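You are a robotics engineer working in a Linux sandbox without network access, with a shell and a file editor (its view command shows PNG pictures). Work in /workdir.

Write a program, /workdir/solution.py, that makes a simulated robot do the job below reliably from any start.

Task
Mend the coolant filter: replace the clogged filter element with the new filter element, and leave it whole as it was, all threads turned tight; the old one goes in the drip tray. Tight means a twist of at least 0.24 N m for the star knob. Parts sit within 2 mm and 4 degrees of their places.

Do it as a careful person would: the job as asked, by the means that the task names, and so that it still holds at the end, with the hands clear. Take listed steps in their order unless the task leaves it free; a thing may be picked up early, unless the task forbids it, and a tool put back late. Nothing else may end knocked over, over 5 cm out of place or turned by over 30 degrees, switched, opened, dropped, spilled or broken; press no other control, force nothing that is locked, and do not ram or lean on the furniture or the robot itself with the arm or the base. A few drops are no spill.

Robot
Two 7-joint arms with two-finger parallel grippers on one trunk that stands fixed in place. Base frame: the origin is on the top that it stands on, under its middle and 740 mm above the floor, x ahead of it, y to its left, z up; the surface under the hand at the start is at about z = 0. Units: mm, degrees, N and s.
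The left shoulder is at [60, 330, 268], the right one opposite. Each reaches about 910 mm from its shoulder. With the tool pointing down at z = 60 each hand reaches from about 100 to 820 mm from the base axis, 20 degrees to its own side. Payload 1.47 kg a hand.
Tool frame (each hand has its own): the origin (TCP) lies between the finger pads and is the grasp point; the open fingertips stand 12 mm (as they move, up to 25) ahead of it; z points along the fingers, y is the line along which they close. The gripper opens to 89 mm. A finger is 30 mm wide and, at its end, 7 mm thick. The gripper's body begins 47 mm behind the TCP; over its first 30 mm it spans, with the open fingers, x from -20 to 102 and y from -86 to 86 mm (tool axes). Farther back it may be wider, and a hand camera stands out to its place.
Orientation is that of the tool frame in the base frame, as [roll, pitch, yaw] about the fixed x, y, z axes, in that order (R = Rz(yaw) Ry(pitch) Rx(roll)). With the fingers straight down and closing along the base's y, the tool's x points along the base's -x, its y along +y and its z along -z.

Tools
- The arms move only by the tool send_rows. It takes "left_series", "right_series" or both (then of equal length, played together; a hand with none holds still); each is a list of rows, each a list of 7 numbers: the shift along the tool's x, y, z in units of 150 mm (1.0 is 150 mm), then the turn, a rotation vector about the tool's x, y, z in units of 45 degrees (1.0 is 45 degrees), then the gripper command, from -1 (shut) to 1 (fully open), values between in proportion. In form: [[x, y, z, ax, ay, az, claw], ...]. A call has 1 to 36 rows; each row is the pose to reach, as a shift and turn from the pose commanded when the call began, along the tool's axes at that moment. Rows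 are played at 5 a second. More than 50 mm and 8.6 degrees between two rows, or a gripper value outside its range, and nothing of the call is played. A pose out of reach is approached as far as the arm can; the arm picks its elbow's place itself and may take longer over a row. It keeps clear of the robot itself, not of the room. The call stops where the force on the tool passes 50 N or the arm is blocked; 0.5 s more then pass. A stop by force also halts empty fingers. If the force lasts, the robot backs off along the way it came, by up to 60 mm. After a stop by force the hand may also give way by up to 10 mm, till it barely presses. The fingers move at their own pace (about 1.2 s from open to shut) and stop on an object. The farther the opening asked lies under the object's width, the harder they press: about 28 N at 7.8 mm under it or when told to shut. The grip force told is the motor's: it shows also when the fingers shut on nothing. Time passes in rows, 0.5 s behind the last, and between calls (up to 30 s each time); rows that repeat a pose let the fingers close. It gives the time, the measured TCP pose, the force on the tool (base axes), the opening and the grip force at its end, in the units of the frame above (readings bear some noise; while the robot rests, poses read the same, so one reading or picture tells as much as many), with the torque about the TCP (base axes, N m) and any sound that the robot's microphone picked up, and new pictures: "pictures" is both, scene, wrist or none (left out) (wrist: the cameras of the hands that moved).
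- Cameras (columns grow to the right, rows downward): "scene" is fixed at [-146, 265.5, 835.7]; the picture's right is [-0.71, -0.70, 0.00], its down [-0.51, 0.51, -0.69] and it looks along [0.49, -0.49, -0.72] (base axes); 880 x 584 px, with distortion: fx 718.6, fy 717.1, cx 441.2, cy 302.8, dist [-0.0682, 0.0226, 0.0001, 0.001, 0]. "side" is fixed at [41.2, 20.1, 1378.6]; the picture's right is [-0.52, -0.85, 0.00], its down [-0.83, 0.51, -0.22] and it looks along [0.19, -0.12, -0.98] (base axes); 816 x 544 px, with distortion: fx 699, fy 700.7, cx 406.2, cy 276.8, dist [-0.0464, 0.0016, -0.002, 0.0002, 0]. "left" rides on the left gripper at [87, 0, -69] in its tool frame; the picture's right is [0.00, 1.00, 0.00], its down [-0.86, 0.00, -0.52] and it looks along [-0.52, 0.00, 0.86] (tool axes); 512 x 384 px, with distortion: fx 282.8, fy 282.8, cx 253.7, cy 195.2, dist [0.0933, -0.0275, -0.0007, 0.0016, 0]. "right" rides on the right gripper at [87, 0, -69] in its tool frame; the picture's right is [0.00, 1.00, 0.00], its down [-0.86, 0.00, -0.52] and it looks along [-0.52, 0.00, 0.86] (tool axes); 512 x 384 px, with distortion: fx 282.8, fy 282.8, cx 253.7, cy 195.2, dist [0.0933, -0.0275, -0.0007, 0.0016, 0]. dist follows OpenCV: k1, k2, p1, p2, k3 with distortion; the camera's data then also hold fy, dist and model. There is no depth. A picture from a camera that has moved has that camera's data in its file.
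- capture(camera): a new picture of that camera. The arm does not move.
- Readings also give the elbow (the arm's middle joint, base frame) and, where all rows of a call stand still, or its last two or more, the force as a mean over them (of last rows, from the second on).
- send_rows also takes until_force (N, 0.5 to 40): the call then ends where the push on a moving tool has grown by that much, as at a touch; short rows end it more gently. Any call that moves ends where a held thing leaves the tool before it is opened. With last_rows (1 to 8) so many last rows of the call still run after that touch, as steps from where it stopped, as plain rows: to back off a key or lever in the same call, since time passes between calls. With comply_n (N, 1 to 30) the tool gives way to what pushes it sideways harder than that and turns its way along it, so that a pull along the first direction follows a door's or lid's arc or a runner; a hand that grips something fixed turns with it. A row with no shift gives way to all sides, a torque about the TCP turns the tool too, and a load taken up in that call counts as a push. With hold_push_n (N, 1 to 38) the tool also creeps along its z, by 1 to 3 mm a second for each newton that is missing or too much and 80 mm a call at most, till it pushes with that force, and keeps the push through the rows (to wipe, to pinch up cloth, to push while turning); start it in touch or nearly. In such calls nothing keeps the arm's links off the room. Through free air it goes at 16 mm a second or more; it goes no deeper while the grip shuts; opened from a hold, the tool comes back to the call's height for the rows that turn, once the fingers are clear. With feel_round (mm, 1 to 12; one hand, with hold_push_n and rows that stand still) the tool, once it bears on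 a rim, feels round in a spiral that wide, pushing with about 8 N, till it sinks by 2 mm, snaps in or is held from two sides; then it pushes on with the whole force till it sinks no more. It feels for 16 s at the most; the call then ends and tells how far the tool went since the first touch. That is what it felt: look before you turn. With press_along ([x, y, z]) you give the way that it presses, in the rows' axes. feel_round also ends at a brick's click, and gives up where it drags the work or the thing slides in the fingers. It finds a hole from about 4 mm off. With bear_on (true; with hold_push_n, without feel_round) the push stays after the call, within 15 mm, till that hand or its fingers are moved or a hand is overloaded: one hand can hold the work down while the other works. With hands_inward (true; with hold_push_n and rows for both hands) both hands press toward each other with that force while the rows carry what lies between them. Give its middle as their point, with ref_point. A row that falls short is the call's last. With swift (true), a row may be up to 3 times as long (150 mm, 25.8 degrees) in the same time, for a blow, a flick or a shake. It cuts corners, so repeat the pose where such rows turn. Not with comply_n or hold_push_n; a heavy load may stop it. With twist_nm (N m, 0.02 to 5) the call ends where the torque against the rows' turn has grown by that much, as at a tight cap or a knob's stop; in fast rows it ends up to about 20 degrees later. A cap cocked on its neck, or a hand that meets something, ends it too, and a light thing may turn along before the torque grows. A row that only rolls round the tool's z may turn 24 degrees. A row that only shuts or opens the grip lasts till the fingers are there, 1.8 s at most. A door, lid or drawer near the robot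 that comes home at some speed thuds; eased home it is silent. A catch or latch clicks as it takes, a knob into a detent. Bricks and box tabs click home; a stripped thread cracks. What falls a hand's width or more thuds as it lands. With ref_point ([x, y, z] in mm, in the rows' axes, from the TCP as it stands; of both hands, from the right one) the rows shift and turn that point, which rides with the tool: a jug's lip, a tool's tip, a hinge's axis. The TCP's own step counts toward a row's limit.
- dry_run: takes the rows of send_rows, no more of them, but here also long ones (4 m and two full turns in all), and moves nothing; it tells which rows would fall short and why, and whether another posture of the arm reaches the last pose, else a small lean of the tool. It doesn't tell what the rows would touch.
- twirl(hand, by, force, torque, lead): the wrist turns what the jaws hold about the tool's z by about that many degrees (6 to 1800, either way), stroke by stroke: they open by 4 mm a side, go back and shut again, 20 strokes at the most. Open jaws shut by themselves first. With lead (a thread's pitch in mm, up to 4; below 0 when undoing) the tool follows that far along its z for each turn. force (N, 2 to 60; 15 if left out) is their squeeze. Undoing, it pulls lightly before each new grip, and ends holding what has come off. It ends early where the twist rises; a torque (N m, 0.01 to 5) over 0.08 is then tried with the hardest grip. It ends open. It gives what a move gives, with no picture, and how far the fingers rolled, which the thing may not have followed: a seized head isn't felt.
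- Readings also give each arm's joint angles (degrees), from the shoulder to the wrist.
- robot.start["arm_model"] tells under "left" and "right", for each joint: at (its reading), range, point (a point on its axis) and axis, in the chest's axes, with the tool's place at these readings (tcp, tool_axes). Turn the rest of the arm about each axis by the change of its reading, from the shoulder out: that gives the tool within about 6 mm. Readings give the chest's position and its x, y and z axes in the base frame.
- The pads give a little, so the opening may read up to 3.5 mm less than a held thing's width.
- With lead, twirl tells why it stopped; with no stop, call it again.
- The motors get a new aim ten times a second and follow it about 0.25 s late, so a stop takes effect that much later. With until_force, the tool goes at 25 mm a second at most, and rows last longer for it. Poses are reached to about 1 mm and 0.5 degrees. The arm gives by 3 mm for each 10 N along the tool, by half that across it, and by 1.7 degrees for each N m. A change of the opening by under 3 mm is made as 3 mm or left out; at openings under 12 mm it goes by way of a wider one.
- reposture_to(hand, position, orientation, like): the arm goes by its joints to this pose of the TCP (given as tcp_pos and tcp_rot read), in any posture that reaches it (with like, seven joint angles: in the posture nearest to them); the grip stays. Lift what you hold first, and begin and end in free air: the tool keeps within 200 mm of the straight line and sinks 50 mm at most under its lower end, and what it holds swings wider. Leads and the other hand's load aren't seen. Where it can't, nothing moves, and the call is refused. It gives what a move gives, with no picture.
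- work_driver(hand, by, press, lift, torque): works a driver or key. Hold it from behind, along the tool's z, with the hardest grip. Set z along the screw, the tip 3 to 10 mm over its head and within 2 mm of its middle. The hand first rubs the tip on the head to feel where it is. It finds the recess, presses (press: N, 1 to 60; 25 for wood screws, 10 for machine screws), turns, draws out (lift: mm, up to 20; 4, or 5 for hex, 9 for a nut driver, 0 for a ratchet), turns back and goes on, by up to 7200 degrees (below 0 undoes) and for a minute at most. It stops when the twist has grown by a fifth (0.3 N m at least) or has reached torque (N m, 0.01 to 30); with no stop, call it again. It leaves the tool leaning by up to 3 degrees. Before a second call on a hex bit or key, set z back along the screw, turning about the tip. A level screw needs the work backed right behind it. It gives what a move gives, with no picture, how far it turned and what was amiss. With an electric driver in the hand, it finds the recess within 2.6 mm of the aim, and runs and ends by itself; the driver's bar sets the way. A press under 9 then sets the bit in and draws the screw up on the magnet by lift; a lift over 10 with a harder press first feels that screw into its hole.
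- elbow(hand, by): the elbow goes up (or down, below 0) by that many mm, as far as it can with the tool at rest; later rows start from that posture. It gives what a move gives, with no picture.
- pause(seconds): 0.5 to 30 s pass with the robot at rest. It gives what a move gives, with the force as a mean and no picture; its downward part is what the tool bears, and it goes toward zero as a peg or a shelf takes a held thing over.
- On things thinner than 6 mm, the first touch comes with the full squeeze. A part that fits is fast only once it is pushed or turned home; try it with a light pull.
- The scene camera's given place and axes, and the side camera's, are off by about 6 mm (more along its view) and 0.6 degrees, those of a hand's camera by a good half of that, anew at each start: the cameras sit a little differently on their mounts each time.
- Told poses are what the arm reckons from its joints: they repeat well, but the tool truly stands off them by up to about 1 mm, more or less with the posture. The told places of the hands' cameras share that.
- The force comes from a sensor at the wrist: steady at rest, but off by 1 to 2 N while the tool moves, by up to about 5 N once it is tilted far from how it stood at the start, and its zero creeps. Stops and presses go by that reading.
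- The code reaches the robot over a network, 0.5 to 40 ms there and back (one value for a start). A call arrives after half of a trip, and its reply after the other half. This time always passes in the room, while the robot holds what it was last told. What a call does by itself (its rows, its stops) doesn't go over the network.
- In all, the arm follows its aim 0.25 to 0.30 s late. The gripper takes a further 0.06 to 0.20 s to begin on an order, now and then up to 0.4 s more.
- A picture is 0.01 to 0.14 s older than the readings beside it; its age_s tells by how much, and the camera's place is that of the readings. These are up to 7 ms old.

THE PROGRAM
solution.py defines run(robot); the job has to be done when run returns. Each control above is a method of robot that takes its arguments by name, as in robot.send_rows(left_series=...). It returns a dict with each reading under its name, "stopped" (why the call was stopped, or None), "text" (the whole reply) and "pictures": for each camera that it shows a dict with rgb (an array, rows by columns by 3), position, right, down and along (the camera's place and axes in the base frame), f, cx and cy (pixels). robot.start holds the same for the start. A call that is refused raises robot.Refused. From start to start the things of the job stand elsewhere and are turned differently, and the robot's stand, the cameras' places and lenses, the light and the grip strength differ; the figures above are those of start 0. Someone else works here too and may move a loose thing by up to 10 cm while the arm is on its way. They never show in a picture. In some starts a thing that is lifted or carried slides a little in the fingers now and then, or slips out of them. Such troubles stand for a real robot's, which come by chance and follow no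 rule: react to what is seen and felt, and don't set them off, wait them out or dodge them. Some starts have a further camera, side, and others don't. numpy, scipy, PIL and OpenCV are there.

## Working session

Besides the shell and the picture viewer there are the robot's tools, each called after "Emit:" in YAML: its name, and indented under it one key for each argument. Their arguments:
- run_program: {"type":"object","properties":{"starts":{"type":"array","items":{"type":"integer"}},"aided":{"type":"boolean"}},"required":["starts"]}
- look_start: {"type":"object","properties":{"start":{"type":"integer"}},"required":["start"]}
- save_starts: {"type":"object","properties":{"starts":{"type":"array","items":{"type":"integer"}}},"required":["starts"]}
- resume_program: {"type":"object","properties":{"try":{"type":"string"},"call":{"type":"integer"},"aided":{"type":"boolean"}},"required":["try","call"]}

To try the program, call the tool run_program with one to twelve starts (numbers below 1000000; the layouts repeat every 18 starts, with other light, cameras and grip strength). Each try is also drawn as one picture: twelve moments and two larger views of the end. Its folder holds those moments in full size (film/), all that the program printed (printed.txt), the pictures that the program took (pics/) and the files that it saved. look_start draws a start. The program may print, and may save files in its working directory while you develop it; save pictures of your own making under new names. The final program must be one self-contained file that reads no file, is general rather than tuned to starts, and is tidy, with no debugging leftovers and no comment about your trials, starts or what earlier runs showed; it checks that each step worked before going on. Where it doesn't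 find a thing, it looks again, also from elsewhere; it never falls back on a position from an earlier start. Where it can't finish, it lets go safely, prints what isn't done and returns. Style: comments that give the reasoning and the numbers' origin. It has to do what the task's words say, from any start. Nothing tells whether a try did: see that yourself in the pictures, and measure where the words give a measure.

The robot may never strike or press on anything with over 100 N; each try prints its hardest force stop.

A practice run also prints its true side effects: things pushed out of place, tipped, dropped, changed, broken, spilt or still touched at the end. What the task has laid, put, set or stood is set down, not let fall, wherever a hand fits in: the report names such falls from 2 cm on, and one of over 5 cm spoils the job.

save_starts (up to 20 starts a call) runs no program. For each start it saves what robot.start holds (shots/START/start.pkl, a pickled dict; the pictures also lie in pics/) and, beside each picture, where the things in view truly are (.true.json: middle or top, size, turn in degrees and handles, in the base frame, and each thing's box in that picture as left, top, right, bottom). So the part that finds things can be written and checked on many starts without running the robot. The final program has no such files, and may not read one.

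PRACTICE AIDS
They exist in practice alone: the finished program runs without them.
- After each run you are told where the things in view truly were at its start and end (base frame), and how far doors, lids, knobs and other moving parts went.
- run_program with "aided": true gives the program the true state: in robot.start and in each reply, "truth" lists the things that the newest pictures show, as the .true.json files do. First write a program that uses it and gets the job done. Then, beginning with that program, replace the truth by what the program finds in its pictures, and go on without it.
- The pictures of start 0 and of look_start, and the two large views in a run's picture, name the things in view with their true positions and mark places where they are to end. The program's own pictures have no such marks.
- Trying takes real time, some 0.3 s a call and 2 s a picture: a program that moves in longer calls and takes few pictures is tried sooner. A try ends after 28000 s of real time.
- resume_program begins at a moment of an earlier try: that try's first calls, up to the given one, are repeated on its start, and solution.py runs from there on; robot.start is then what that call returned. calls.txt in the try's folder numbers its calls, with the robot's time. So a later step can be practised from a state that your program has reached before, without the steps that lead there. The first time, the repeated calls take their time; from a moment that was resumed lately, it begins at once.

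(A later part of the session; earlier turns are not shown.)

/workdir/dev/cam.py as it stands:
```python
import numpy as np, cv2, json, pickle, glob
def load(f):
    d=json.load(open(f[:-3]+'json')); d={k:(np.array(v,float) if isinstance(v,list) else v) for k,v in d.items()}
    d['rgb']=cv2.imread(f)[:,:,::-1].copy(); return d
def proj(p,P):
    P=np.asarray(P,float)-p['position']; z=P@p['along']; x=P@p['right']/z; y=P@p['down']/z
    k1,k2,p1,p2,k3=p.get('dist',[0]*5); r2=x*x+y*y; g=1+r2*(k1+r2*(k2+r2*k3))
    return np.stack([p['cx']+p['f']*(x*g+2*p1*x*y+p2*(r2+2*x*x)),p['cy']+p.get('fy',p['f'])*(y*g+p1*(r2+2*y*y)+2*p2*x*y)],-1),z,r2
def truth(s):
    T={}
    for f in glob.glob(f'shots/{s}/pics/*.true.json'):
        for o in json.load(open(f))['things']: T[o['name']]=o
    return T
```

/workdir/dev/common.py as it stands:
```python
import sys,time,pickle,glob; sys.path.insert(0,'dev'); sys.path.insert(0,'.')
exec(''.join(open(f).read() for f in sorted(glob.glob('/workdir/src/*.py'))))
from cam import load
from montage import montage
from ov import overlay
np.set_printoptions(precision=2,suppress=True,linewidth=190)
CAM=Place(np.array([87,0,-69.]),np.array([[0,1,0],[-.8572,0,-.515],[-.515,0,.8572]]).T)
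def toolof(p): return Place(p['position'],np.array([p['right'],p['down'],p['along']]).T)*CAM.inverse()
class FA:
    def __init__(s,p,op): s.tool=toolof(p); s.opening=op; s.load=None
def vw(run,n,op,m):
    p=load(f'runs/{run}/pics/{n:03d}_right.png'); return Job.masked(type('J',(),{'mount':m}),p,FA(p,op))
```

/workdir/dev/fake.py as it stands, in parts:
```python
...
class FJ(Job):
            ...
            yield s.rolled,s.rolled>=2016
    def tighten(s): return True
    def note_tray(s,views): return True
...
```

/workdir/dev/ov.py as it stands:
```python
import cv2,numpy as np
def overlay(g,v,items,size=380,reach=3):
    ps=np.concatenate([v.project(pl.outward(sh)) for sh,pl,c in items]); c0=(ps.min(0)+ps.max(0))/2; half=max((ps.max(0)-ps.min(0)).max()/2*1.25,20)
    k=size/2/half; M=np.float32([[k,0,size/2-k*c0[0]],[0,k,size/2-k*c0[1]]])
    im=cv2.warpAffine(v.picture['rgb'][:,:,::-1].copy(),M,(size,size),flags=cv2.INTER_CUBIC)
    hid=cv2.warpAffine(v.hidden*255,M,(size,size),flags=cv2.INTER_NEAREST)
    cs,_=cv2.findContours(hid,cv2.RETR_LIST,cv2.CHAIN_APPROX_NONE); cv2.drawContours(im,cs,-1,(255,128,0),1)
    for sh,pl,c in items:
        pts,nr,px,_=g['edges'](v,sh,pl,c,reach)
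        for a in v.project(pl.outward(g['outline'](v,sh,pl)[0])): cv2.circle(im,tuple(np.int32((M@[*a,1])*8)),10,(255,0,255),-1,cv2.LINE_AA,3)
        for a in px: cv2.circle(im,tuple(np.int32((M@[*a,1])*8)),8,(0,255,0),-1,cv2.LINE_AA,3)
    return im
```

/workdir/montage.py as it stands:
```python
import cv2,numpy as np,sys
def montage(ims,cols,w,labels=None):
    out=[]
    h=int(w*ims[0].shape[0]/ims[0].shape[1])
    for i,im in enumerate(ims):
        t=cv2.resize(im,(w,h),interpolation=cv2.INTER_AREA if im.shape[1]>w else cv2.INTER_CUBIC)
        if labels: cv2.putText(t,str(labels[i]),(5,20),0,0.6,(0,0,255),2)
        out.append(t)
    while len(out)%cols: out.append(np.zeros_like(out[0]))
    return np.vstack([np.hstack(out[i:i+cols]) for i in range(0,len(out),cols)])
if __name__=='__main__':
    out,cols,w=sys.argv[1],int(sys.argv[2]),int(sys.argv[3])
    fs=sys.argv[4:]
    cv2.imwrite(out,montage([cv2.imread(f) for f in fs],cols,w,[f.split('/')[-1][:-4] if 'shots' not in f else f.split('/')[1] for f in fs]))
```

```bash
cd /workdir && sed -i 's/^    def tighten(s): return True/    def tighten(s): return True\n    def note_rod(s,view): pass/' dev/fake.py && (timeout 280 python3 dev/fake.py 0 1 2 3 4 5 6 7 8 > /tmp/f1 2>&1 &); timeout 280 python3 dev/fake.py 9 10 11 12 13 14 15 16 17 > /tmp/f2 2>&1; sleep 10; cat /tmp/f1 /tmp/f2 | sed -E 's/strokes.*feet/feet/' | cut -c1-170
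mkdir -p /tmp/o && cp -r dev shots montage.py /tmp/o/ 2>/dev/null; cd /tmp/o && sed -i 's#/workdir/src/#/workdir/old/src_v6/#' dev/common.py && echo OLD && timeout 200 python3 dev/fake.py 14 12 4 | sed -E 's/strokes.*feet/feet/' | cut -c1-170
```

```text
0 ok wall (80, 'carry clogged element', 'B', 21) gap (8, 'pick pressure plate') short 0 moves 67 feet n48 hi18 mean 73 min 27 max 168 views 3+4 kn(310,-70) co(350,-170) h
1 ok wall (24, 'cal', 'R', 5) gap (8, 'pick pressure plate') short 0 moves 80 feet n54 hi16 mean 63 min 32 max 158 views 3+4 kn(270,-50) co(330,30) ho(180,-10) pl(360,-90
2 ok wall (12, 'cal', 'R', 5) gap (8, 'pick pressure plate') short 0 moves 86 feet n56 hi17 mean 64 min 26 max 171 views 3+4 kn(270,-50) co(190,0) ho(360,0) pl(120,110) e
3 ok wall (31, 'cal', 'R', 5) gap (8, 'pick pressure plate') short 0 moves 91 feet n61 hi16 mean 62 min 31 max 158 views 3+4 kn(259,-49) co(189,0) ho(349,-149) pl(340,-9)
4 ok wall (11, 'cal', 'R', 5) gap (8, 'pick pressure plate') short 0 moves 79 feet n52 hi17 mean 66 min 32 max 158 views 3+4 kn(219,20) co(330,-40) ho(240,-90) pl(410,-80
5 ok wall (43, 'cal', 'R', 5) gap (8, 'pick pressure plate') short 0 moves 89 feet n58 hi19 mean 65 min 32 max 158 views 3+4 kn(309,-89) co(330,50) ho(120,110) pl(340,140
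6 ok wall (127, 'idle', 'B', 21) gap (8, 'pick pressure plate') short 0 moves 71 feet n51 hi23 mean 80 min 35 max 167 views 3+4 kn(319,-89) co(210,80) ho(320,-200) pl(290
7 ok wall (54, 'cal', 'R', 5) gap (8, 'pick pressure plate') short 0 moves 97 feet n67 hi19 mean 66 min 35 max 158 views 3+4 kn(340,-50) co(320,-140) ho(110,110) pl(400,-
8 ok wall (170, 'idle', 'B', 1) gap (8, 'pick pressure plate') short 0 moves 83 feet n57 hi16 mean 64 min 35 max 158 views 3+4 kn(409,-99) co(290,-70) ho(280,30) pl(380,-
9 ok wall (102, 'carry clogged element', 'B', 21) gap (8, 'pick pressure plate') short 0 moves 92 feet n67 hi17 mean 62 min 34 max 158 views 3+4 kn(319,-89) co(360,-180) 
10 ok wall (159, 'pick new element', 'B', 21) gap (8, 'pick pressure plate') short 0 moves 81 feet n54 hi19 mean 70 min 34 max 158 views 3+4 kn(440,-399) co(390,-70) ho(4
11 ok wall (154, 'idle', 'B', 21) gap (8, 'pick pressure plate') short 0 moves 68 feet n49 hi21 mean 77 min 26 max 158 views 3+4 kn(330,-60) co(200,60) ho(330,-170) pl(27
12 ok wall (-12, 'cal', 'R', 6) gap (8, 'pick pressure plate') short 0 moves 90 feet n64 hi16 mean 59 min 25 max 158 views 3+4 kn(119,110) co(330,-60) ho(200,180) pl(320,
13 ok wall (35, 'carry clogged element', 'R', 3) gap (8, 'pick pressure plate') short 0 moves 94 feet n62 hi17 mean 63 min 33 max 158 views 3+4 kn(300,-50) co(340,-130) h
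  Trying again, because the knob does not come to the end of its thread.
  Trying again, because the knob does not come to the end of its thread.
  Trying again, because the knob does not come to the end of its thread.
  Trying again, because the knob does not come to the end of its thread.
  Trying again, because the knob does not come to the end of its thread.
  Trying again, because the knob does not come to the end of its thread.
  Trying again, because the knob does not come to the end of its thread.
  Trying again, because the knob does not come to the end of its thread.
  Trying again, because the knob does not come to the end of its thread.
14 FAIL the knob does not come to the end of its thread at carry star knob wall (-10, 'cal', 'R', 5) gap (8, 'pick pressure plate') short 0 moves 216 feet n107 hi36 mean 
15 ok wall (20, 'cal', 'R', 6) gap (8, 'pick pressure plate') short 0 moves 92 feet n70 hi15 mean 57 min 29 max 158 views 3+4 kn(309,-69) co(330,-170) ho(190,120) pl(280,
16 ok wall (113, 'cal', 'R', 27) gap (8, 'pick pressure plate') short 0 moves 84 feet n58 hi16 mean 62 min 33 max 158 views 3+4 kn(309,-19) co(220,170) ho(300,70) pl(320,
17 ok wall (120, 'idle', 'B', 1) gap (8, 'pick pressure plate') short 0 moves 75 feet n51 hi20 mean 75 min 26 max 158 views 3+4 kn(400,-379) co(420,-280) ho(350,-520) pl(
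OLD
  Trying again, because the knob does not come to the end of its thread.
  Trying again, because the knob does not come to the end of its thread.
  Trying again, because the knob does not come to the end of its thread.
  Trying again, because the knob does not come to the end of its thread.
  Trying again, because the knob does not come to the end of its thread.
  Trying again, because the knob does not come to the end of its thread.
  Trying again, because the knob does not come to the end of its thread.
  Trying again, because the knob does not come to the end of its thread.
  Trying again, because the knob does not come to the end of its thread.
14 FAIL the knob does not come to the end of its thread at carry star knob wall (-2, 'cal', 'R', 5) gap (6, 'cal') short 0 moves 225 feet n103 hi29 mean 67 min 35 max 158
12 ok wall (-12, 'cal', 'R', 6) gap (8, 'pick pressure plate') short 0 moves 90 feet n64 hi16 mean 59 min 25 max 158 views 3+4 kn(119,110) co(330,-60) ho(200,180) pl(320,
4 ok wall (11, 'cal', 'R', 5) gap (8, 'pick pressure plate') short 0 moves 79 feet n52 hi17 mean 66 min 32 max 158 views 3+4 kn(219,20) co(330,-40) ho(240,-90) pl(410,-80
```

```bash
cd /workdir; ls; ls old dev; wc -l src/*; cat build.sh; diff -r src old/src_v6
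```

```text
build.sh
dev
montage.py
old
pics
runs
shots
show.py
solution.py
src
start0
v
dev:
aim.py
brief.sh
cam.py
collar.py
common.py
debug.py
ed.py
fake.py
fall.sh
flip.py
inject.py
lib0.py
mkprobe.sh
noside.py
oldrod.py
oldrod2.py
oldrod3.py
onrod.py
ov.py
posecheck.py
slips.py
t_balls.py
t_cal.py
t_cal2.py
t_coarse.py
t_col.py
t_crop.py
t_crop2.py
t_dark.py
t_f2.py
t_f3.py
t_flip.py
t_plan.py
t_pose.py
t_right.py
t_search.py
t_shape.py
t_shape2.py
t_shape3.py
t_sp2.py
t_spot.py
t_survey.py
t_w.py
tools_of.py
traytest.py
traytest2.py
traytest3.py
v_pose.py
vis.py
x1.py
x2.py
x3.py
x4.py
x5.py
x6.py
x7.py

old:
final_v4b.py
final_v5.py
final_v6.py
src_v1
src_v2
src_v3
src_v4a
src_v4b
src_v5
src_v5b
src_v6
   71 src/10_head.py
  118 src/20_parts.py
  329 src/30_vision.py
  345 src/40_arm.py
  750 src/50_job.py
 1613 total
#!/bin/bash
# build.sh [final|extra files]
cd /workdir
if [ "$1" = final ]; then cat src/*.py > solution.py; else cat src/*.py dev/debug.py "$@" > solution.py; fi
python3 -c "import ast;ast.parse(open('solution.py').read())" && wc -l solution.py
diff -r src/20_parts.py old/src_v6/20_parts.py
44d43
< PARTS = (KNOB, COLLAR, HOUSING, PLATE, OLD, NEW)
diff -r src/30_vision.py old/src_v6/30_vision.py
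66c66
<                           "red": over(r, g) - 0.26, "yellow": np.minimum(warm - 0.26, 0.2 - np.abs(over(r, g) - 0.08)),
---
>                           "red": over(r, g) - 0.26, "yellow": np.minimum(warm - 0.26, 0.28 - over(r, g)),
185d184
<     # The rod and a lamp's glare take up to half of the match; without the part it is 0.3 at most.
187c186
<     return z if match(z) > 0.42 else None
---
>     return z if match(z) > 0.55 else None
diff -r src/40_arm.py old/src_v6/40_arm.py
218,222d217
<     def litter(self):
<         """The height that a part whose place isn't known may reach, however it lies."""
<         held = [arm.load[0] for arm in self.arms if arm.load]
<         return max((np.hypot(2 * p.radius, p.height) for p in PARTS if p not in (*self.places, *held)), default=0)
< 
257c252
<         gaps[:, :last] = np.minimum(gaps[:, :last], centres[:, :last, 2] - self.litter())
---
>         gaps[:, :last] = np.minimum(gaps[:, :last], centres[:, :last, 2])
301,302d295
<         # Lower than the way's ends, an empty hand might sweep up a thing that someone has moved.
<         dip = -np.inf if arm.load else arm.forward(direct[::3])[0][:, 2].min() - pos[:, 2]
307d299
<             pushes[..., 2] = np.maximum(pushes[..., 2], dip)
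diff -r src/50_job.py old/src_v6/50_job.py
68,69c68,69
<     def look_from(self, tools, costs=0.0, leeway=50):
<         """Yield the view from the best of these tool places, if the arm keeps within leeway mm of the known outline there."""
---
>     def look_from(self, tools, costs=0.0):
>         """Yield the view from the best of these tool places, if the arm gets there well clear of any wall."""
73c73
<             if (self.room.wall_gap(centres) - radii).min() < -leeway:
---
>             if (self.room.wall_gap(centres) - radii).min() < -50:
81c81
<     def circle(self, xy, height, sides, aside=0.0, leeway=50):
---
>     def circle(self, xy, height, sides, aside=0.0):
88c88
<             yield from self.look_from(tools, np.abs(shifts) @ [0.2, 0.2, 0.1], leeway)
---
>             yield from self.look_from(tools, np.abs(shifts) @ [0.2, 0.2, 0.1])
257,259c257
<                     # A wall may stand right behind the patch; the balls overstate the arm by some 15 mm.
<                     leeway = np.clip(15 - room.wall_gap(xy), 15, 50)
<                     close = [self.bare(view, part) for view in self.circle(xy, 140, (-130, -45, 45, 130), 50, leeway)]
---
>                     close = [self.bare(view, part) for view in self.circle(xy, 140, (-130, -45, 45, 130), 50)]
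268c266
<         if self.seen_on_rod(self.rod_views(), part):
---
>         if np.linalg.norm(near - room.filter.xy) < 40 and self.seen_on_rod(self.rod_views(), part):
```

```bash
cd /workdir; cat src/10_head.py src/20_parts.py src/40_arm.py
```

```text
"""Replace the element of the coolant filter.

The filter is a stack on one tie rod: element, pressure plate, housing, sealing
collar, star knob.  The right hand takes it apart from the top, parks each part
on a free patch of the bench, stands the clogged element in the drip tray, and
builds the stack up again round the new one.  Units: mm, degrees, N.
"""
from contextlib import suppress
from dataclasses import dataclass
from itertools import chain, product

import cv2
import numpy as np
from scipy.optimize import least_squares, minimize
from scipy.spatial import ConvexHull
from scipy.spatial.distance import cdist
from scipy.spatial.transform import Rotation


class Trouble(Exception):
    """A step did not work."""


class NoRoom(Trouble):
    """The arm can't get to a place without touching something."""


class Lost(Trouble):
    """The part has slipped, or isn't where it should be, and has to be sought."""


def unit(angle):
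    return np.array([np.cos(np.radians(angle)), np.sin(np.radians(angle))])


def bearing(v):
    return float(np.degrees(np.arctan2(v[1], v[0])))


def wrap(angle, period=360):
    return (angle + period / 2) % period - period / 2


def turn(vector):
    """Rotation matrix of a rotation vector in degrees."""
    return cv2.Rodrigues(np.radians(np.asarray(vector, float)))[0]


def spin(angle):
    return turn([0, 0, angle])


def at(xy, z):
    return np.array([xy[0], xy[1], z], float)


def ring(radius, z, lobes=0.0):
    """72 points on a level circle; with lobes, on the knob's six-pointed star."""
    a = np.radians(np.arange(0, 360, 5))
    r = radius - lobes * (1 - np.cos(6 * a)) / 2
    return np.c_[r * np.cos(a), r * np.sin(a), np.full(len(a), z)]


def drum(radius, bottom, top, lobes=0.0):
    return np.r_[ring(radius, bottom, lobes), ring(radius, top, lobes)]


def box(half_x, half_y, bottom, top):
    return np.array([[x, y, z] for x in (-half_x, half_x) for y in (-half_y, half_y) for z in (bottom, top)], float)


# ------------------------------------------------------------------ the things

@dataclass(frozen=True, eq=False)
class Part:
    name: str
    colour: str
    mark: np.ndarray     # the piece of that colour by which it is measured while upright
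    pieces: tuple        # convex bodies that make it up, the widest first; its foot is at the origin
    width: float         # across the place where it is gripped
    grip: float          # the TCP's height over its foot when it is gripped
    seat: float          # the height of its foot in the whole filter
    rights: float        # let go at this tilt, its weight still pulls it upright
    rests: tuple = (0, 90, 180)     # the tilts at which it can lie on a flat top
    reversible: bool = False

    @property
    def solid(self):
        return np.concatenate(self.pieces)

    @property
    def radius(self):
        return self.solid[:, 0].max()

    @property
    def height(self):
        return self.solid[:, 2].max()

    @property
    def middle(self):
        return np.array([0, 0, self.height / 2])


# Sizes are those of the filter's parts.  The fingertips stand 21 to 25 mm ahead
# of the TCP, so each grip height leaves them a few mm over what lies under the
# gripped piece.  The tilts are 6 to 12 degrees short of tipping over.
KNOB = Part("star knob", "black", drum(19.7, 10.5, 21.8, 3.4), (drum(18.5, 10.5, 21.8), drum(9, 0, 10.5)), 35, 31, 121, 20,
            (0, 50, 90, 180))
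COLLAR = Part("sealing collar", "red", drum(11.1, 0.3, 8.6), (drum(11, 0, 9),), 22, 27, 112, 50, reversible=True)
HOUSING = Part("filter housing", "blue", drum(28.8, 0, 81.3), (drum(29, 0, 82),), 58, 78, 30, 20)
PLATE = Part("pressure plate", "yellow", np.r_[drum(19.1, 0, 3), ring(9, 13.7)], (drum(19, 0, 3), drum(9, 3, 14)), 18, 31, 92, 70,
             (0, 90, 132, 180))
OLD = Part("clogged element", "dark", drum(21, 0, 55.7), (drum(21, 0, 56),), 42, 60, 36, 20, reversible=True)
NEW = Part("new element", "green", drum(21, 52.5, 55.7), (drum(21, 0, 56),), 42, 60, 36, 20, reversible=True)
PARTS = (KNOB, COLLAR, HOUSING, PLATE, OLD, NEW)

ROD_TOP = 128
PITCH = 1.25
BASE_PLATE = box(46.5, 68.3, 0, 6)
# What stays fixed, as upright blocks (half lengths, rounding, height): base
# plate, pipe fittings, spigot, core tube, tie rod.
FIXTURE = (((46, 68), 0, 6), ((0, 52), 12, 30), ((0, 0), 34, 36), ((0, 0), 13, 82), ((0, 0), 4, ROD_TOP))
TRAY = box(55, 70, 0, 30)
TRAY_FLOOR = 4
# The robot's trunk as balls (centre, radius): a foot, a bracket, and a pole that leans back.
TRUNK = np.array([(0, 0, 30, 55), (45, 0, 95, 38)] + [(-16 * k, 0, 100 + 60 * k, 42) for k in range(11)], float)

# The leaflet is a board of 420 x 300 mm that leans back at 60 degrees on a
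# stand 190 mm deep.  Its coloured drawings serve as landmarks: colour, mm to
# the left of the board's middle, mm up the board.
LEAFLET = np.array([[x, y, z] for x, z in ((-97, 0), (62, 266), (98, 266), (98, 0)) for y in range(-210, 211, 30)], float)
DRAWINGS = (("blue", -151, 215), ("blue", -186, 258), ("blue", -51, 76), ("blue", -152, 78),
            ("red", 150, 74), ("red", 116, 124), ("yellow", -50, 202), ("yellow", -85, 257),
            ("green", 51, 226), ("green", 16, 264))


@dataclass
class Place:
    """Where a thing's foot is, and how the thing is turned."""
    pos: np.ndarray
    rot: np.ndarray

    @property
    def xy(self):
        return self.pos[:2]

    @property
    def yaw(self):
        return bearing(self.rot[:, 0])

    @property
    def tilt(self):
        return float(np.degrees(np.arccos(np.clip(self.rot[2, 2], -1, 1))))

    @property
    def upright(self):
        return self.tilt < 0.01

    def outward(self, points):
        return points @ self.rot.T + self.pos

    def inward(self, points):
        return (points - self.pos) @ self.rot

    def inverse(self):
        return Place(-self.pos @ self.rot, self.rot.T)

    def raised(self, height):
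        return Place(self.pos + [0, 0, height], self.rot)

    def __mul__(self, other):
        return Place(self.outward(other.pos), self.rot @ other.rot)


def standing(xy, z=0.0, yaw=0.0):
    return Place(at(xy, z), spin(yaw))


def within(place, corners, point, margin=0.0):
    """Does a point lie over a box's ground plan?"""
    return bool(place and (np.abs(place.inward(point)[:2]) < corners[-1, :2] + margin).all())


def leaflet_gap(leaflet, points):
    """Distance of points from the wedge that the leaflet and its stand fill."""
    x, y, z = np.moveaxis(leaflet.inward(points), -1, 0)
    return np.max([np.abs(y) - 210, z * 0.5 - (x + 92) * 0.866, z - 266, x - 98], axis=0)


# ---------------------------------------------------------------------- moving

CARRY = 35  # how high over the bench a load travels: just over the tray's rim and the small parts


def downward(yaw, lean=0.0):
    """The tool pointing down with its camera toward yaw; lean tips the wrist that way too."""
    return spin(yaw) @ turn([0, lean, 0]) @ turn([180, 0, 0])


def fingertip(opening):
    """How far the fingertips stand ahead of the TCP: they swing on arcs, from 25 mm shut to 12 mm open."""
    return 25.2 - 13.2 * ((opening - 16) / 73) ** 2


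def past_corner(a, b):
    """Distance from a corner, given the distances from its two faces (below 0 inside)."""
    return np.where((a > 0) & (b > 0), np.hypot(a, b), np.maximum(a, b))


def finger_corners(opening):
    return box(15, opening / 2 + 7, 0, fingertip(opening))


def askew(axis):
    """Is an axis, in the tool's frame, so far (33 degrees) out of the fingers' plane that no lean stands it up?"""
    return abs(axis[1]) > 0.55


def upright_lean(part, axis):
    """The tool's lean that stands a held part upright, given the part's axis in the tool's frame."""
    if askew(axis):
        return 0.0
    lean = bearing(-axis[[2, 0]])
    return wrap(lean + 20, 180) - 20 if part.reversible else lean


class Arm:
    """One arm: its kinematics, its newest readings and the commands that move it."""

    FINGERS = 22

    def __init__(self, robot, hand, readings):
        self.robot, self.hand, self.readings = robot, hand, readings
        model = robot.start["arm_model"][hand]
        chest = Place(np.array(readings["chest position"]), np.array(readings["chest axes"]).T)
        self.zero, self.limits = np.array(model["at"]), np.array(model["range"])
        self.points, self.axes = chest.outward(np.array(model["point"])), np.array(model["axis"]) @ chest.rot.T
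        self.axes /= np.linalg.norm(self.axes, axis=1, keepdims=True)
        self.first = chest * Place(np.array(model["tcp"]), np.array(model["tool_axes"]).T)
        self.base, self.sign = self.points[0, :2], np.sign(self.axes[0, 2])
        self.asked = self.opening
        self.load = None    # the held part, and its place in the tool's frame
        self.gripped = 0.0  # the opening at which it is held
        self.mishaps = []   # postures in which it was stopped, or which the robot refused

    def reading(self, name):
        return np.array(self.readings[f"{self.hand}_{name}"], float)

    @property
    def tool(self):
        return Place(self.reading("tcp_pos"), Rotation.from_euler("xyz", self.reading("tcp_rot"), True).as_matrix())

    @property
    def joints(self):
        return self.reading("joint angles")

    @property
    def opening(self):
        return float(self.reading("opening"))

    def forward(self, q):
        """For rows of joint angles: the TCPs, the tools' axes, and a point and the axis of each joint."""
        rot, pos, points, axes = np.tile(np.eye(3), (len(q), 1, 1)), 0, [], []
        for i, (point, axis) in enumerate(zip(self.points, self.axes)):
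            points.append(rot @ point + pos)
            axes.append(rot @ axis)
            rot = rot @ Rotation.from_rotvec(np.outer(q[:, i] - self.zero[i], axis), True).as_matrix()
            pos = points[-1] - rot @ point
        return rot @ self.first.pos + pos, rot @ self.first.rot, np.stack(points, 1), np.stack(axes, 1)

    def solve(self, tools, seeds):
        """Joint angles for tool places, by damped least squares, and which of them are reached.

        The third joint stays as in the seeds: it picks the elbow's side.
        """
        want, want_rot = np.array([t.pos for t in tools]), np.array([t.rot for t in tools])
        q, free = np.array(seeds, float), [0, 1, 3, 4, 5, 6]
        for _ in range(20):
            pos, rot, points, axes = self.forward(q)
            miss = np.c_[want - pos, 200 * Rotation.from_matrix(want_rot @ rot.transpose(0, 2, 1)).as_rotvec()]
            slope = np.concatenate([np.cross(axes, pos[:, None] - points), 200 * axes], 2)[:, free]
            step = np.linalg.solve(slope @ slope.transpose(0, 2, 1) + 20 * np.eye(6), slope @ miss[..., None])
            q[:, free] += np.clip(np.degrees(step[..., 0]), -15, 15)
        inside = (q > self.limits[:, 0] + 2) & (q < self.limits[:, 1] - 2)
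        return q, inside.all(1) & (np.abs(miss).max(1) < 1)

    def seed(self, tool, swivel):
        """A posture near that for a tool place: elbow up, and swivel degrees to the side."""
        azimuth = bearing(tool.xy - self.base)
        return [self.sign * azimuth - swivel, 0, swivel, 120, 0, 60, wrap(self.sign * (azimuth - tool.yaw))]

    def body(self, q):
        """Balls that cover arm, hand and load in rows of postures: their centres and radii.

        The first two are the shoulder; those from FINGERS on are fingers and load.
        """
        pos, rot, points, axes = self.forward(q)
        shoulder, elbow, wrist, flange = (points[:, i] for i in (0, 3, 4, 6))
        # The two arms are mirror images; elbow and forearm bulge toward the arm's own side.
        ahead, elbow_side, wrist_side = self.sign * axes[:, 4], -self.sign * axes[:, 3], -self.sign * axes[:, 5]
        links = [(shoulder + side * 65 * axes[:, 1], 60) for side in (-1, 1)]
        links += [((shoulder + points[:, 2]) / 2, 65), (points[:, 2], 60)]
        links += [(elbow - 35 * elbow_side, 60), (elbow + 65 * elbow_side, 58), (wrist - 325 * ahead + 55 * elbow_side, 52)]
        links += [(wrist - back * ahead + out * wrist_side, radius) for back, out, radius in (
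            (290, 0, 58), (230, 0, 56), (175, 0, 56), (115, 35, 42), (60, 68, 36), (0, 60, 46), (0, 0, 52))]
        links += [(flange - back * rot[..., 2], 50) for back in (0, 50, 100)]
        hand = [((0, -35, -85), 38), ((0, 35, -85), 38), ((0, 0, -135), 55), ((50, 0, -95), 20), ((87, 0, -69), 22)]
        half, tip = self.opening / 2, fingertip(self.opening)
        for side in (-1, 1):
            hand += [((x, side * (half + 3.5), tip - 5), 5) for x in (-10, 0, 10)]
            hand += [((0, side * (half + out), tip - back), 16) for out, back in ((2, 28), (12, 50), (26, 72))]
        if self.load:
            part, place = self.load
            low = min(part.radius, part.height / 2)
            hand += [(place.outward(np.array([0, 0, z])), part.radius) for z in (low, part.height - low)]
        centres = [c for c, _ in links] + [rot @ np.array(c, float) + pos for c, _ in hand]
        return np.stack(centres, 1), np.array([r for _, r in links + hand], float)

    def call(self, control, **arguments):
        """Use a control of the robot and give the reason for a stop, if any; raises Lost if the load has gone."""
        self.readings.update(getattr(self.robot, control)(**arguments))
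        stopped = self.readings["stopped"]
        if self.load and (abs(self.opening - self.gripped) > 2 or "left the tool" in str(stopped)):
            # Once they have had time to shut, empty fingers close far more than a shift in the grip would let them.
            self.readings.update(self.robot.pause(seconds=2))
            if self.opening < 0.62 * self.gripped:
                part, self.load = self.load[0], None
                raise Lost(f"the {part.name} slipped out")
            self.gripped = self.opening
        if "blocked" in str(stopped) or (stopped and control == "reposture_to"):
            raise self.mishap()
        return stopped

    def mishap(self):
        """Note the posture in which the arm has been stopped, and give the trouble to raise."""
        self.mishaps.append(self.joints)
        return Trouble(f"the {self.hand} arm was stopped on its way")

    def send(self, steps, **options):
        """Play rows of shift (mm) and turn (degrees) in the tool's axes."""
        claw = float(np.clip(self.asked / 44.5 - 1, -1, 1))
        rows = [[*(np.array(step, float) / ([150] * 3 + [45] * 3)).tolist(), claw] for step in steps]
        return self.call("send_rows", **{self.hand + "_series": rows}, **options)

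    def move(self, goal, pace=30.0, **options):
        """Take the tool straight to a place, by pace mm and 6 degrees a row at most."""
        while True:
            way = self.tool.inverse() * goal
            whole = np.r_[way.pos, Rotation.from_matrix(way.rot).as_rotvec(degrees=True)]
            count = int(max(np.linalg.norm(whole[:3]) / pace, np.linalg.norm(whole[3:]) / 6)) + 1
            stopped = self.send([whole * k / count for k in range(1, min(count, 36) + 1)], **options)
            if stopped or count <= 36:
                return stopped

    def set_fingers(self, opening):
        self.asked = opening
        self.send([np.zeros(6)])

    def assume(self, q):
        """Go to a posture by the joints.

        That is brisk, and a part that slips out at speed tips over and rolls away.
        So a load goes ahead at 60 mm a second, and only the elbow is left to follow.
        """
        (pos,), (rot,), _, _ = self.forward(q[None])
        if self.load and self.move(Place(pos, rot), pace=12):
            raise self.mishap()
        try:
            self.call("reposture_to", hand=self.hand, position=pos.tolist(), like=q.tolist(),
                      orientation=Rotation.from_matrix(rot).as_euler("xyz", True).tolist())
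        except self.robot.Refused:
            self.mishaps.append(q)
            raise NoRoom(f"the {self.hand} arm would meet the robot") from None


class Room:
    """What is known to stand about, and ways that keep clear of it."""

    def __init__(self, arms):
        self.arms = arms
        self.leaflet = self.filter = self.tray = None
        self.places = {}    # where each part is, unless it is held or lost
        self.random = np.random.default_rng(0)
        # No wall can stand where the arms start, where their shoulders swing, or in the aisle behind them.
        self.known = [ring(140, 0)[::3] + at(arm.base - [back, 0], 0) for arm in arms for back in (0, 200)]
        for arm in arms:
            centres, radii = arm.body(arm.joints[None])
            self.known += [ring(r - 25, 0)[::6] + c for c, r in zip(centres[0], radii) if r > 25]

    def square_off(self):
        """The walls run square to the base plate, so the corners between the known things are free of them too."""
        known = self.filter.inward(np.concatenate(self.known))
        self.known.append(self.filter.outward(np.array(list(product(*zip(known.min(0), known.max(0)))))))

    def wall_gap(self, points):
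        """How far points lie inside the outline of all that is known: walls may stand anywhere beyond."""
        sides = ConvexHull(np.concatenate(self.known)[:, :2]).equations
        return -(points[..., :2] @ sides[:, :2].T + sides[:, 2]).max(-1)

    def floor(self, point):
        return BASE_PLATE[-1, 2] if within(self.filter, BASE_PLATE, point) else TRAY_FLOOR * within(self.tray, TRAY, point)

    def on_rod(self, part):
        place = self.places.get(part)
        return bool(place) and np.linalg.norm(place.xy - self.filter.xy) < 8 and place.pos[2] > 20

    def litter(self):
        """The height that a part whose place isn't known may reach, however it lies."""
        held = [arm.load[0] for arm in self.arms if arm.load]
        return max((np.hypot(2 * p.radius, p.height) for p in PARTS if p not in (*self.places, *held)), default=0)

    def blocks(self):
        """What stands on the bench, as upright blocks: place, half lengths, rounding and height."""
        blocks = [(standing(arm.base), (0, 0), *size) for arm in self.arms for size in ((66, 20), (52, 200))]
        if self.filter:
            blocks += [(self.filter, *block) for block in FIXTURE]
        if self.tray:
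            for half, side in product(np.diag(TRAY[-1, :2]), (-1, 1)):
                blocks.append((self.tray * standing(side * half), TRAY[-1, :2] - half, 3, TRAY[-1, 2]))
        for part, place in self.places.items():
            middle, points = place.outward(part.middle), place.outward(part.solid)
            blocks.append((standing(middle), (0, 0), np.hypot(*(points - middle).T[:2]).max(), points[:, 2].max()))
        return blocks

    def gap(self, points, arm, aim=None):
        """Distance of points from the things, the trunk and the other arm; but not from what stands at aim."""
        gaps = [leaflet_gap(self.leaflet, points)] if self.leaflet else []
        for place, half, rounding, height in self.blocks():
            if aim is None or np.linalg.norm(place.xy - aim) > 8:
                x, y = np.moveaxis(np.abs(place.inward(points)[..., :2]) - half, -1, 0)
                gaps.append(past_corner(past_corner(x, y) - rounding, points[..., 2] - height))
        other = next(a for a in self.arms if a is not arm)
        centres, radii = other.body(other.joints[None])
        balls = cdist(points.reshape(-1, 3), np.r_[TRUNK[:, :3], centres[0]]) - np.r_[TRUNK[:, 3], radii]
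        return np.min(gaps + [balls.min(1).reshape(points.shape[:-1])], axis=0)

    def judge(self, arm, q, aim=None):
        """For rows of postures: the least gap, and a score in mm that grows with gaps up to 35 mm.

        Passing the known outline isn't forbidden, for mostly no wall is there, but it costs dearly.
        At an aim, fingers and load are meant to come close to the bench.
        """
        centres, radii = arm.body(q)
        gaps = self.gap(centres, arm, aim)
        last = None if aim is None else Arm.FINGERS
        gaps[:, :last] = np.minimum(gaps[:, :last], centres[:, :last, 2] - self.litter())
        gaps = np.minimum(gaps - radii, 35)[:, 2:]
        least, beyond = gaps.min(1), np.minimum(self.wall_gap(centres) - radii, 10).min(1)
        score = least + 0.2 * gaps.mean(1) + 2 * beyond + 5 * np.minimum(least - 8, 0)
        for mishap in arm.mishaps:
            score -= 10 * np.maximum(20 - np.abs(q - mishap)[:, :6].max(1), 0)
        return least, score

    def choose(self, arm, tools, costs=0.0, rise=0.0, aim=None):
        """The best of several tool places, each to be entered from rise mm above: it and the posture up there."""
        swivels, index = np.array(list(product((0, -25, 25, -50, 50, -75, 75), range(len(tools))))).T
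        q = np.array([arm.seed(tools[i], swivel) for swivel, i in zip(swivels, index)])
        score = np.full(len(q), np.inf)
        for height in np.linspace(0, rise, 3 if rise else 1):
            q, reached = arm.solve([tools[i].raised(height) for i in index], q)
            gap, here = self.judge(arm, q, aim)
            q, index, score = (values[reached & (gap > 0)] for values in (q, index, np.minimum(score, here)))
            if len(q) == 0:
                raise NoRoom("the hand has no room")
        # A small swivel and a last joint near its middle leave room for whatever comes next.
        score -= (np.zeros(len(tools)) + costs)[index] + 0.08 * np.abs(q[:, 2]) + 0.05 * np.abs(q[:, 6])
        best = (score - 0.08 * np.abs(q - arm.joints)[:, :6].max(1)).argmax()
        return tools[index[best]], q[best]

    def route(self, arm, goal):
        """The corners of a way to a posture that touches nothing known.

        If the direct way is tighter than its ends, two corners on it are pushed
        about at random, hand and elbow, by less and less, and the best are kept.
        """
        def rate(ways):
            q = np.linspace(ways[:, :-1], ways[:, 1:], 9, axis=2)[:, :, 1:]
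            gap, score = (values.reshape(len(ways), -1) for values in self.judge(arm, q.reshape(-1, 7)))
            length = np.abs(np.diff(ways, axis=1))[..., :6].max(2).sum(1)
            # A load had better go round a thing than over it.
            height = arm.forward(ways.reshape(-1, 7))[0][:, 2].reshape(len(ways), -1).sum(1) if arm.load else 0
            return gap.min(1), score.min(1), score.min(1) + score.mean(1) - 0.2 * length - 0.1 * height

        best = direct = np.linspace(arm.joints, goal, 4)
        end_gaps, end_scores = self.judge(arm, direct[::3])
        (gap,), (worst,), (merit,) = rate(direct[None])
        if worst > end_scores.min() - 5:
            return direct[::3]
        pos, rot, _, _ = arm.forward(direct[1:3])
        # Lower than the way's ends, an empty hand might sweep up a thing that someone has moved.
        dip = -np.inf if arm.load else arm.forward(direct[::3])[0][:, 2].min() - pos[:, 2]
        push = np.zeros((2, 4))
        for spread in (60, 140, 100, 60, 30) + (140, 100, 60, 30) * (arm.load is None):
            noise = self.random.normal(size=(40, 1, 4)) + 0.6 * self.random.normal(size=(40, 2, 4))
            pushes = push + spread * noise * [0.8, 0.8, 0.8, 0.3]
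            pushes[..., 2] = np.maximum(pushes[..., 2], dip)
            seeds = direct[1:3] + pushes[..., 3:] * [-1, 0, 1, 0, 0, 0, 0]
            tools = [Place(pos[k] + pair[k, :3], rot[k]) for pair in pushes for k in (0, 1)]
            corners, reached = arm.solve(tools, seeds.reshape(-1, 7))
            ways = np.tile(direct, (40, 1, 1))
            ways[:, 1:3] = corners.reshape(-1, 2, 7)
            gaps, _, merits = rate(ways)
            merits[~reached.reshape(-1, 2).all(1)] = -np.inf
            if merits.max() > merit:
                i = merits.argmax()
                best, push, gap, merit = ways[i], pushes[i], gaps[i], merits[i]
        if gap < min(end_gaps[0], 3) - 1:
            raise NoRoom(f"the {arm.hand} arm finds no free way")
        return best

    def sink(self, arm, before, q, after):
        """Lower a posture on a way till the load is at carrying height, or passes something by 16 mm."""
        (pos,), (rot,), _, _ = arm.forward(q[None])
        tool, (part, held) = Place(pos, rot), arm.load
        spare = max((tool * held).outward(part.solid)[:, 2].min() - CARRY, 0)
        lower, reached = arm.solve([tool.raised(-drop) for drop in np.linspace(0, spare, 10)], [q] * 10)
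        ways = np.concatenate([np.linspace(end, lower, 10, axis=1) for end in (before, after)], 1)
        gap, score = (values.reshape(10, -1) for values in self.judge(arm, ways.reshape(-1, 7)))
        free = reached & ((gap >= np.minimum(gap[0], 16) - 0.5) & (score > score[0] - 40)).all(1)
        return lower[free][-1] if free.any() else q

    def travel(self, arm, goal):
        """Bring the arm to a posture.  A load goes in short steps, and low: if it slips, it hasn't far to fall."""
        corners = self.route(arm, goal)
        way, stride = [arm.joints], [12] * 6 + [90] if arm.load else [70] * 6 + [360]
        for start, end in zip(corners, corners[1:]):
            steps = int(np.abs((end - start) / stride).max()) + 1
            way += list(np.linspace(start, end, steps + 1)[1:])
        for i in range(1, len(way) - 1) if arm.load else ():
            way[i] = self.sink(arm, *way[i - 1:i + 2])
        for q in way[1:]:
            arm.assume(q)
```

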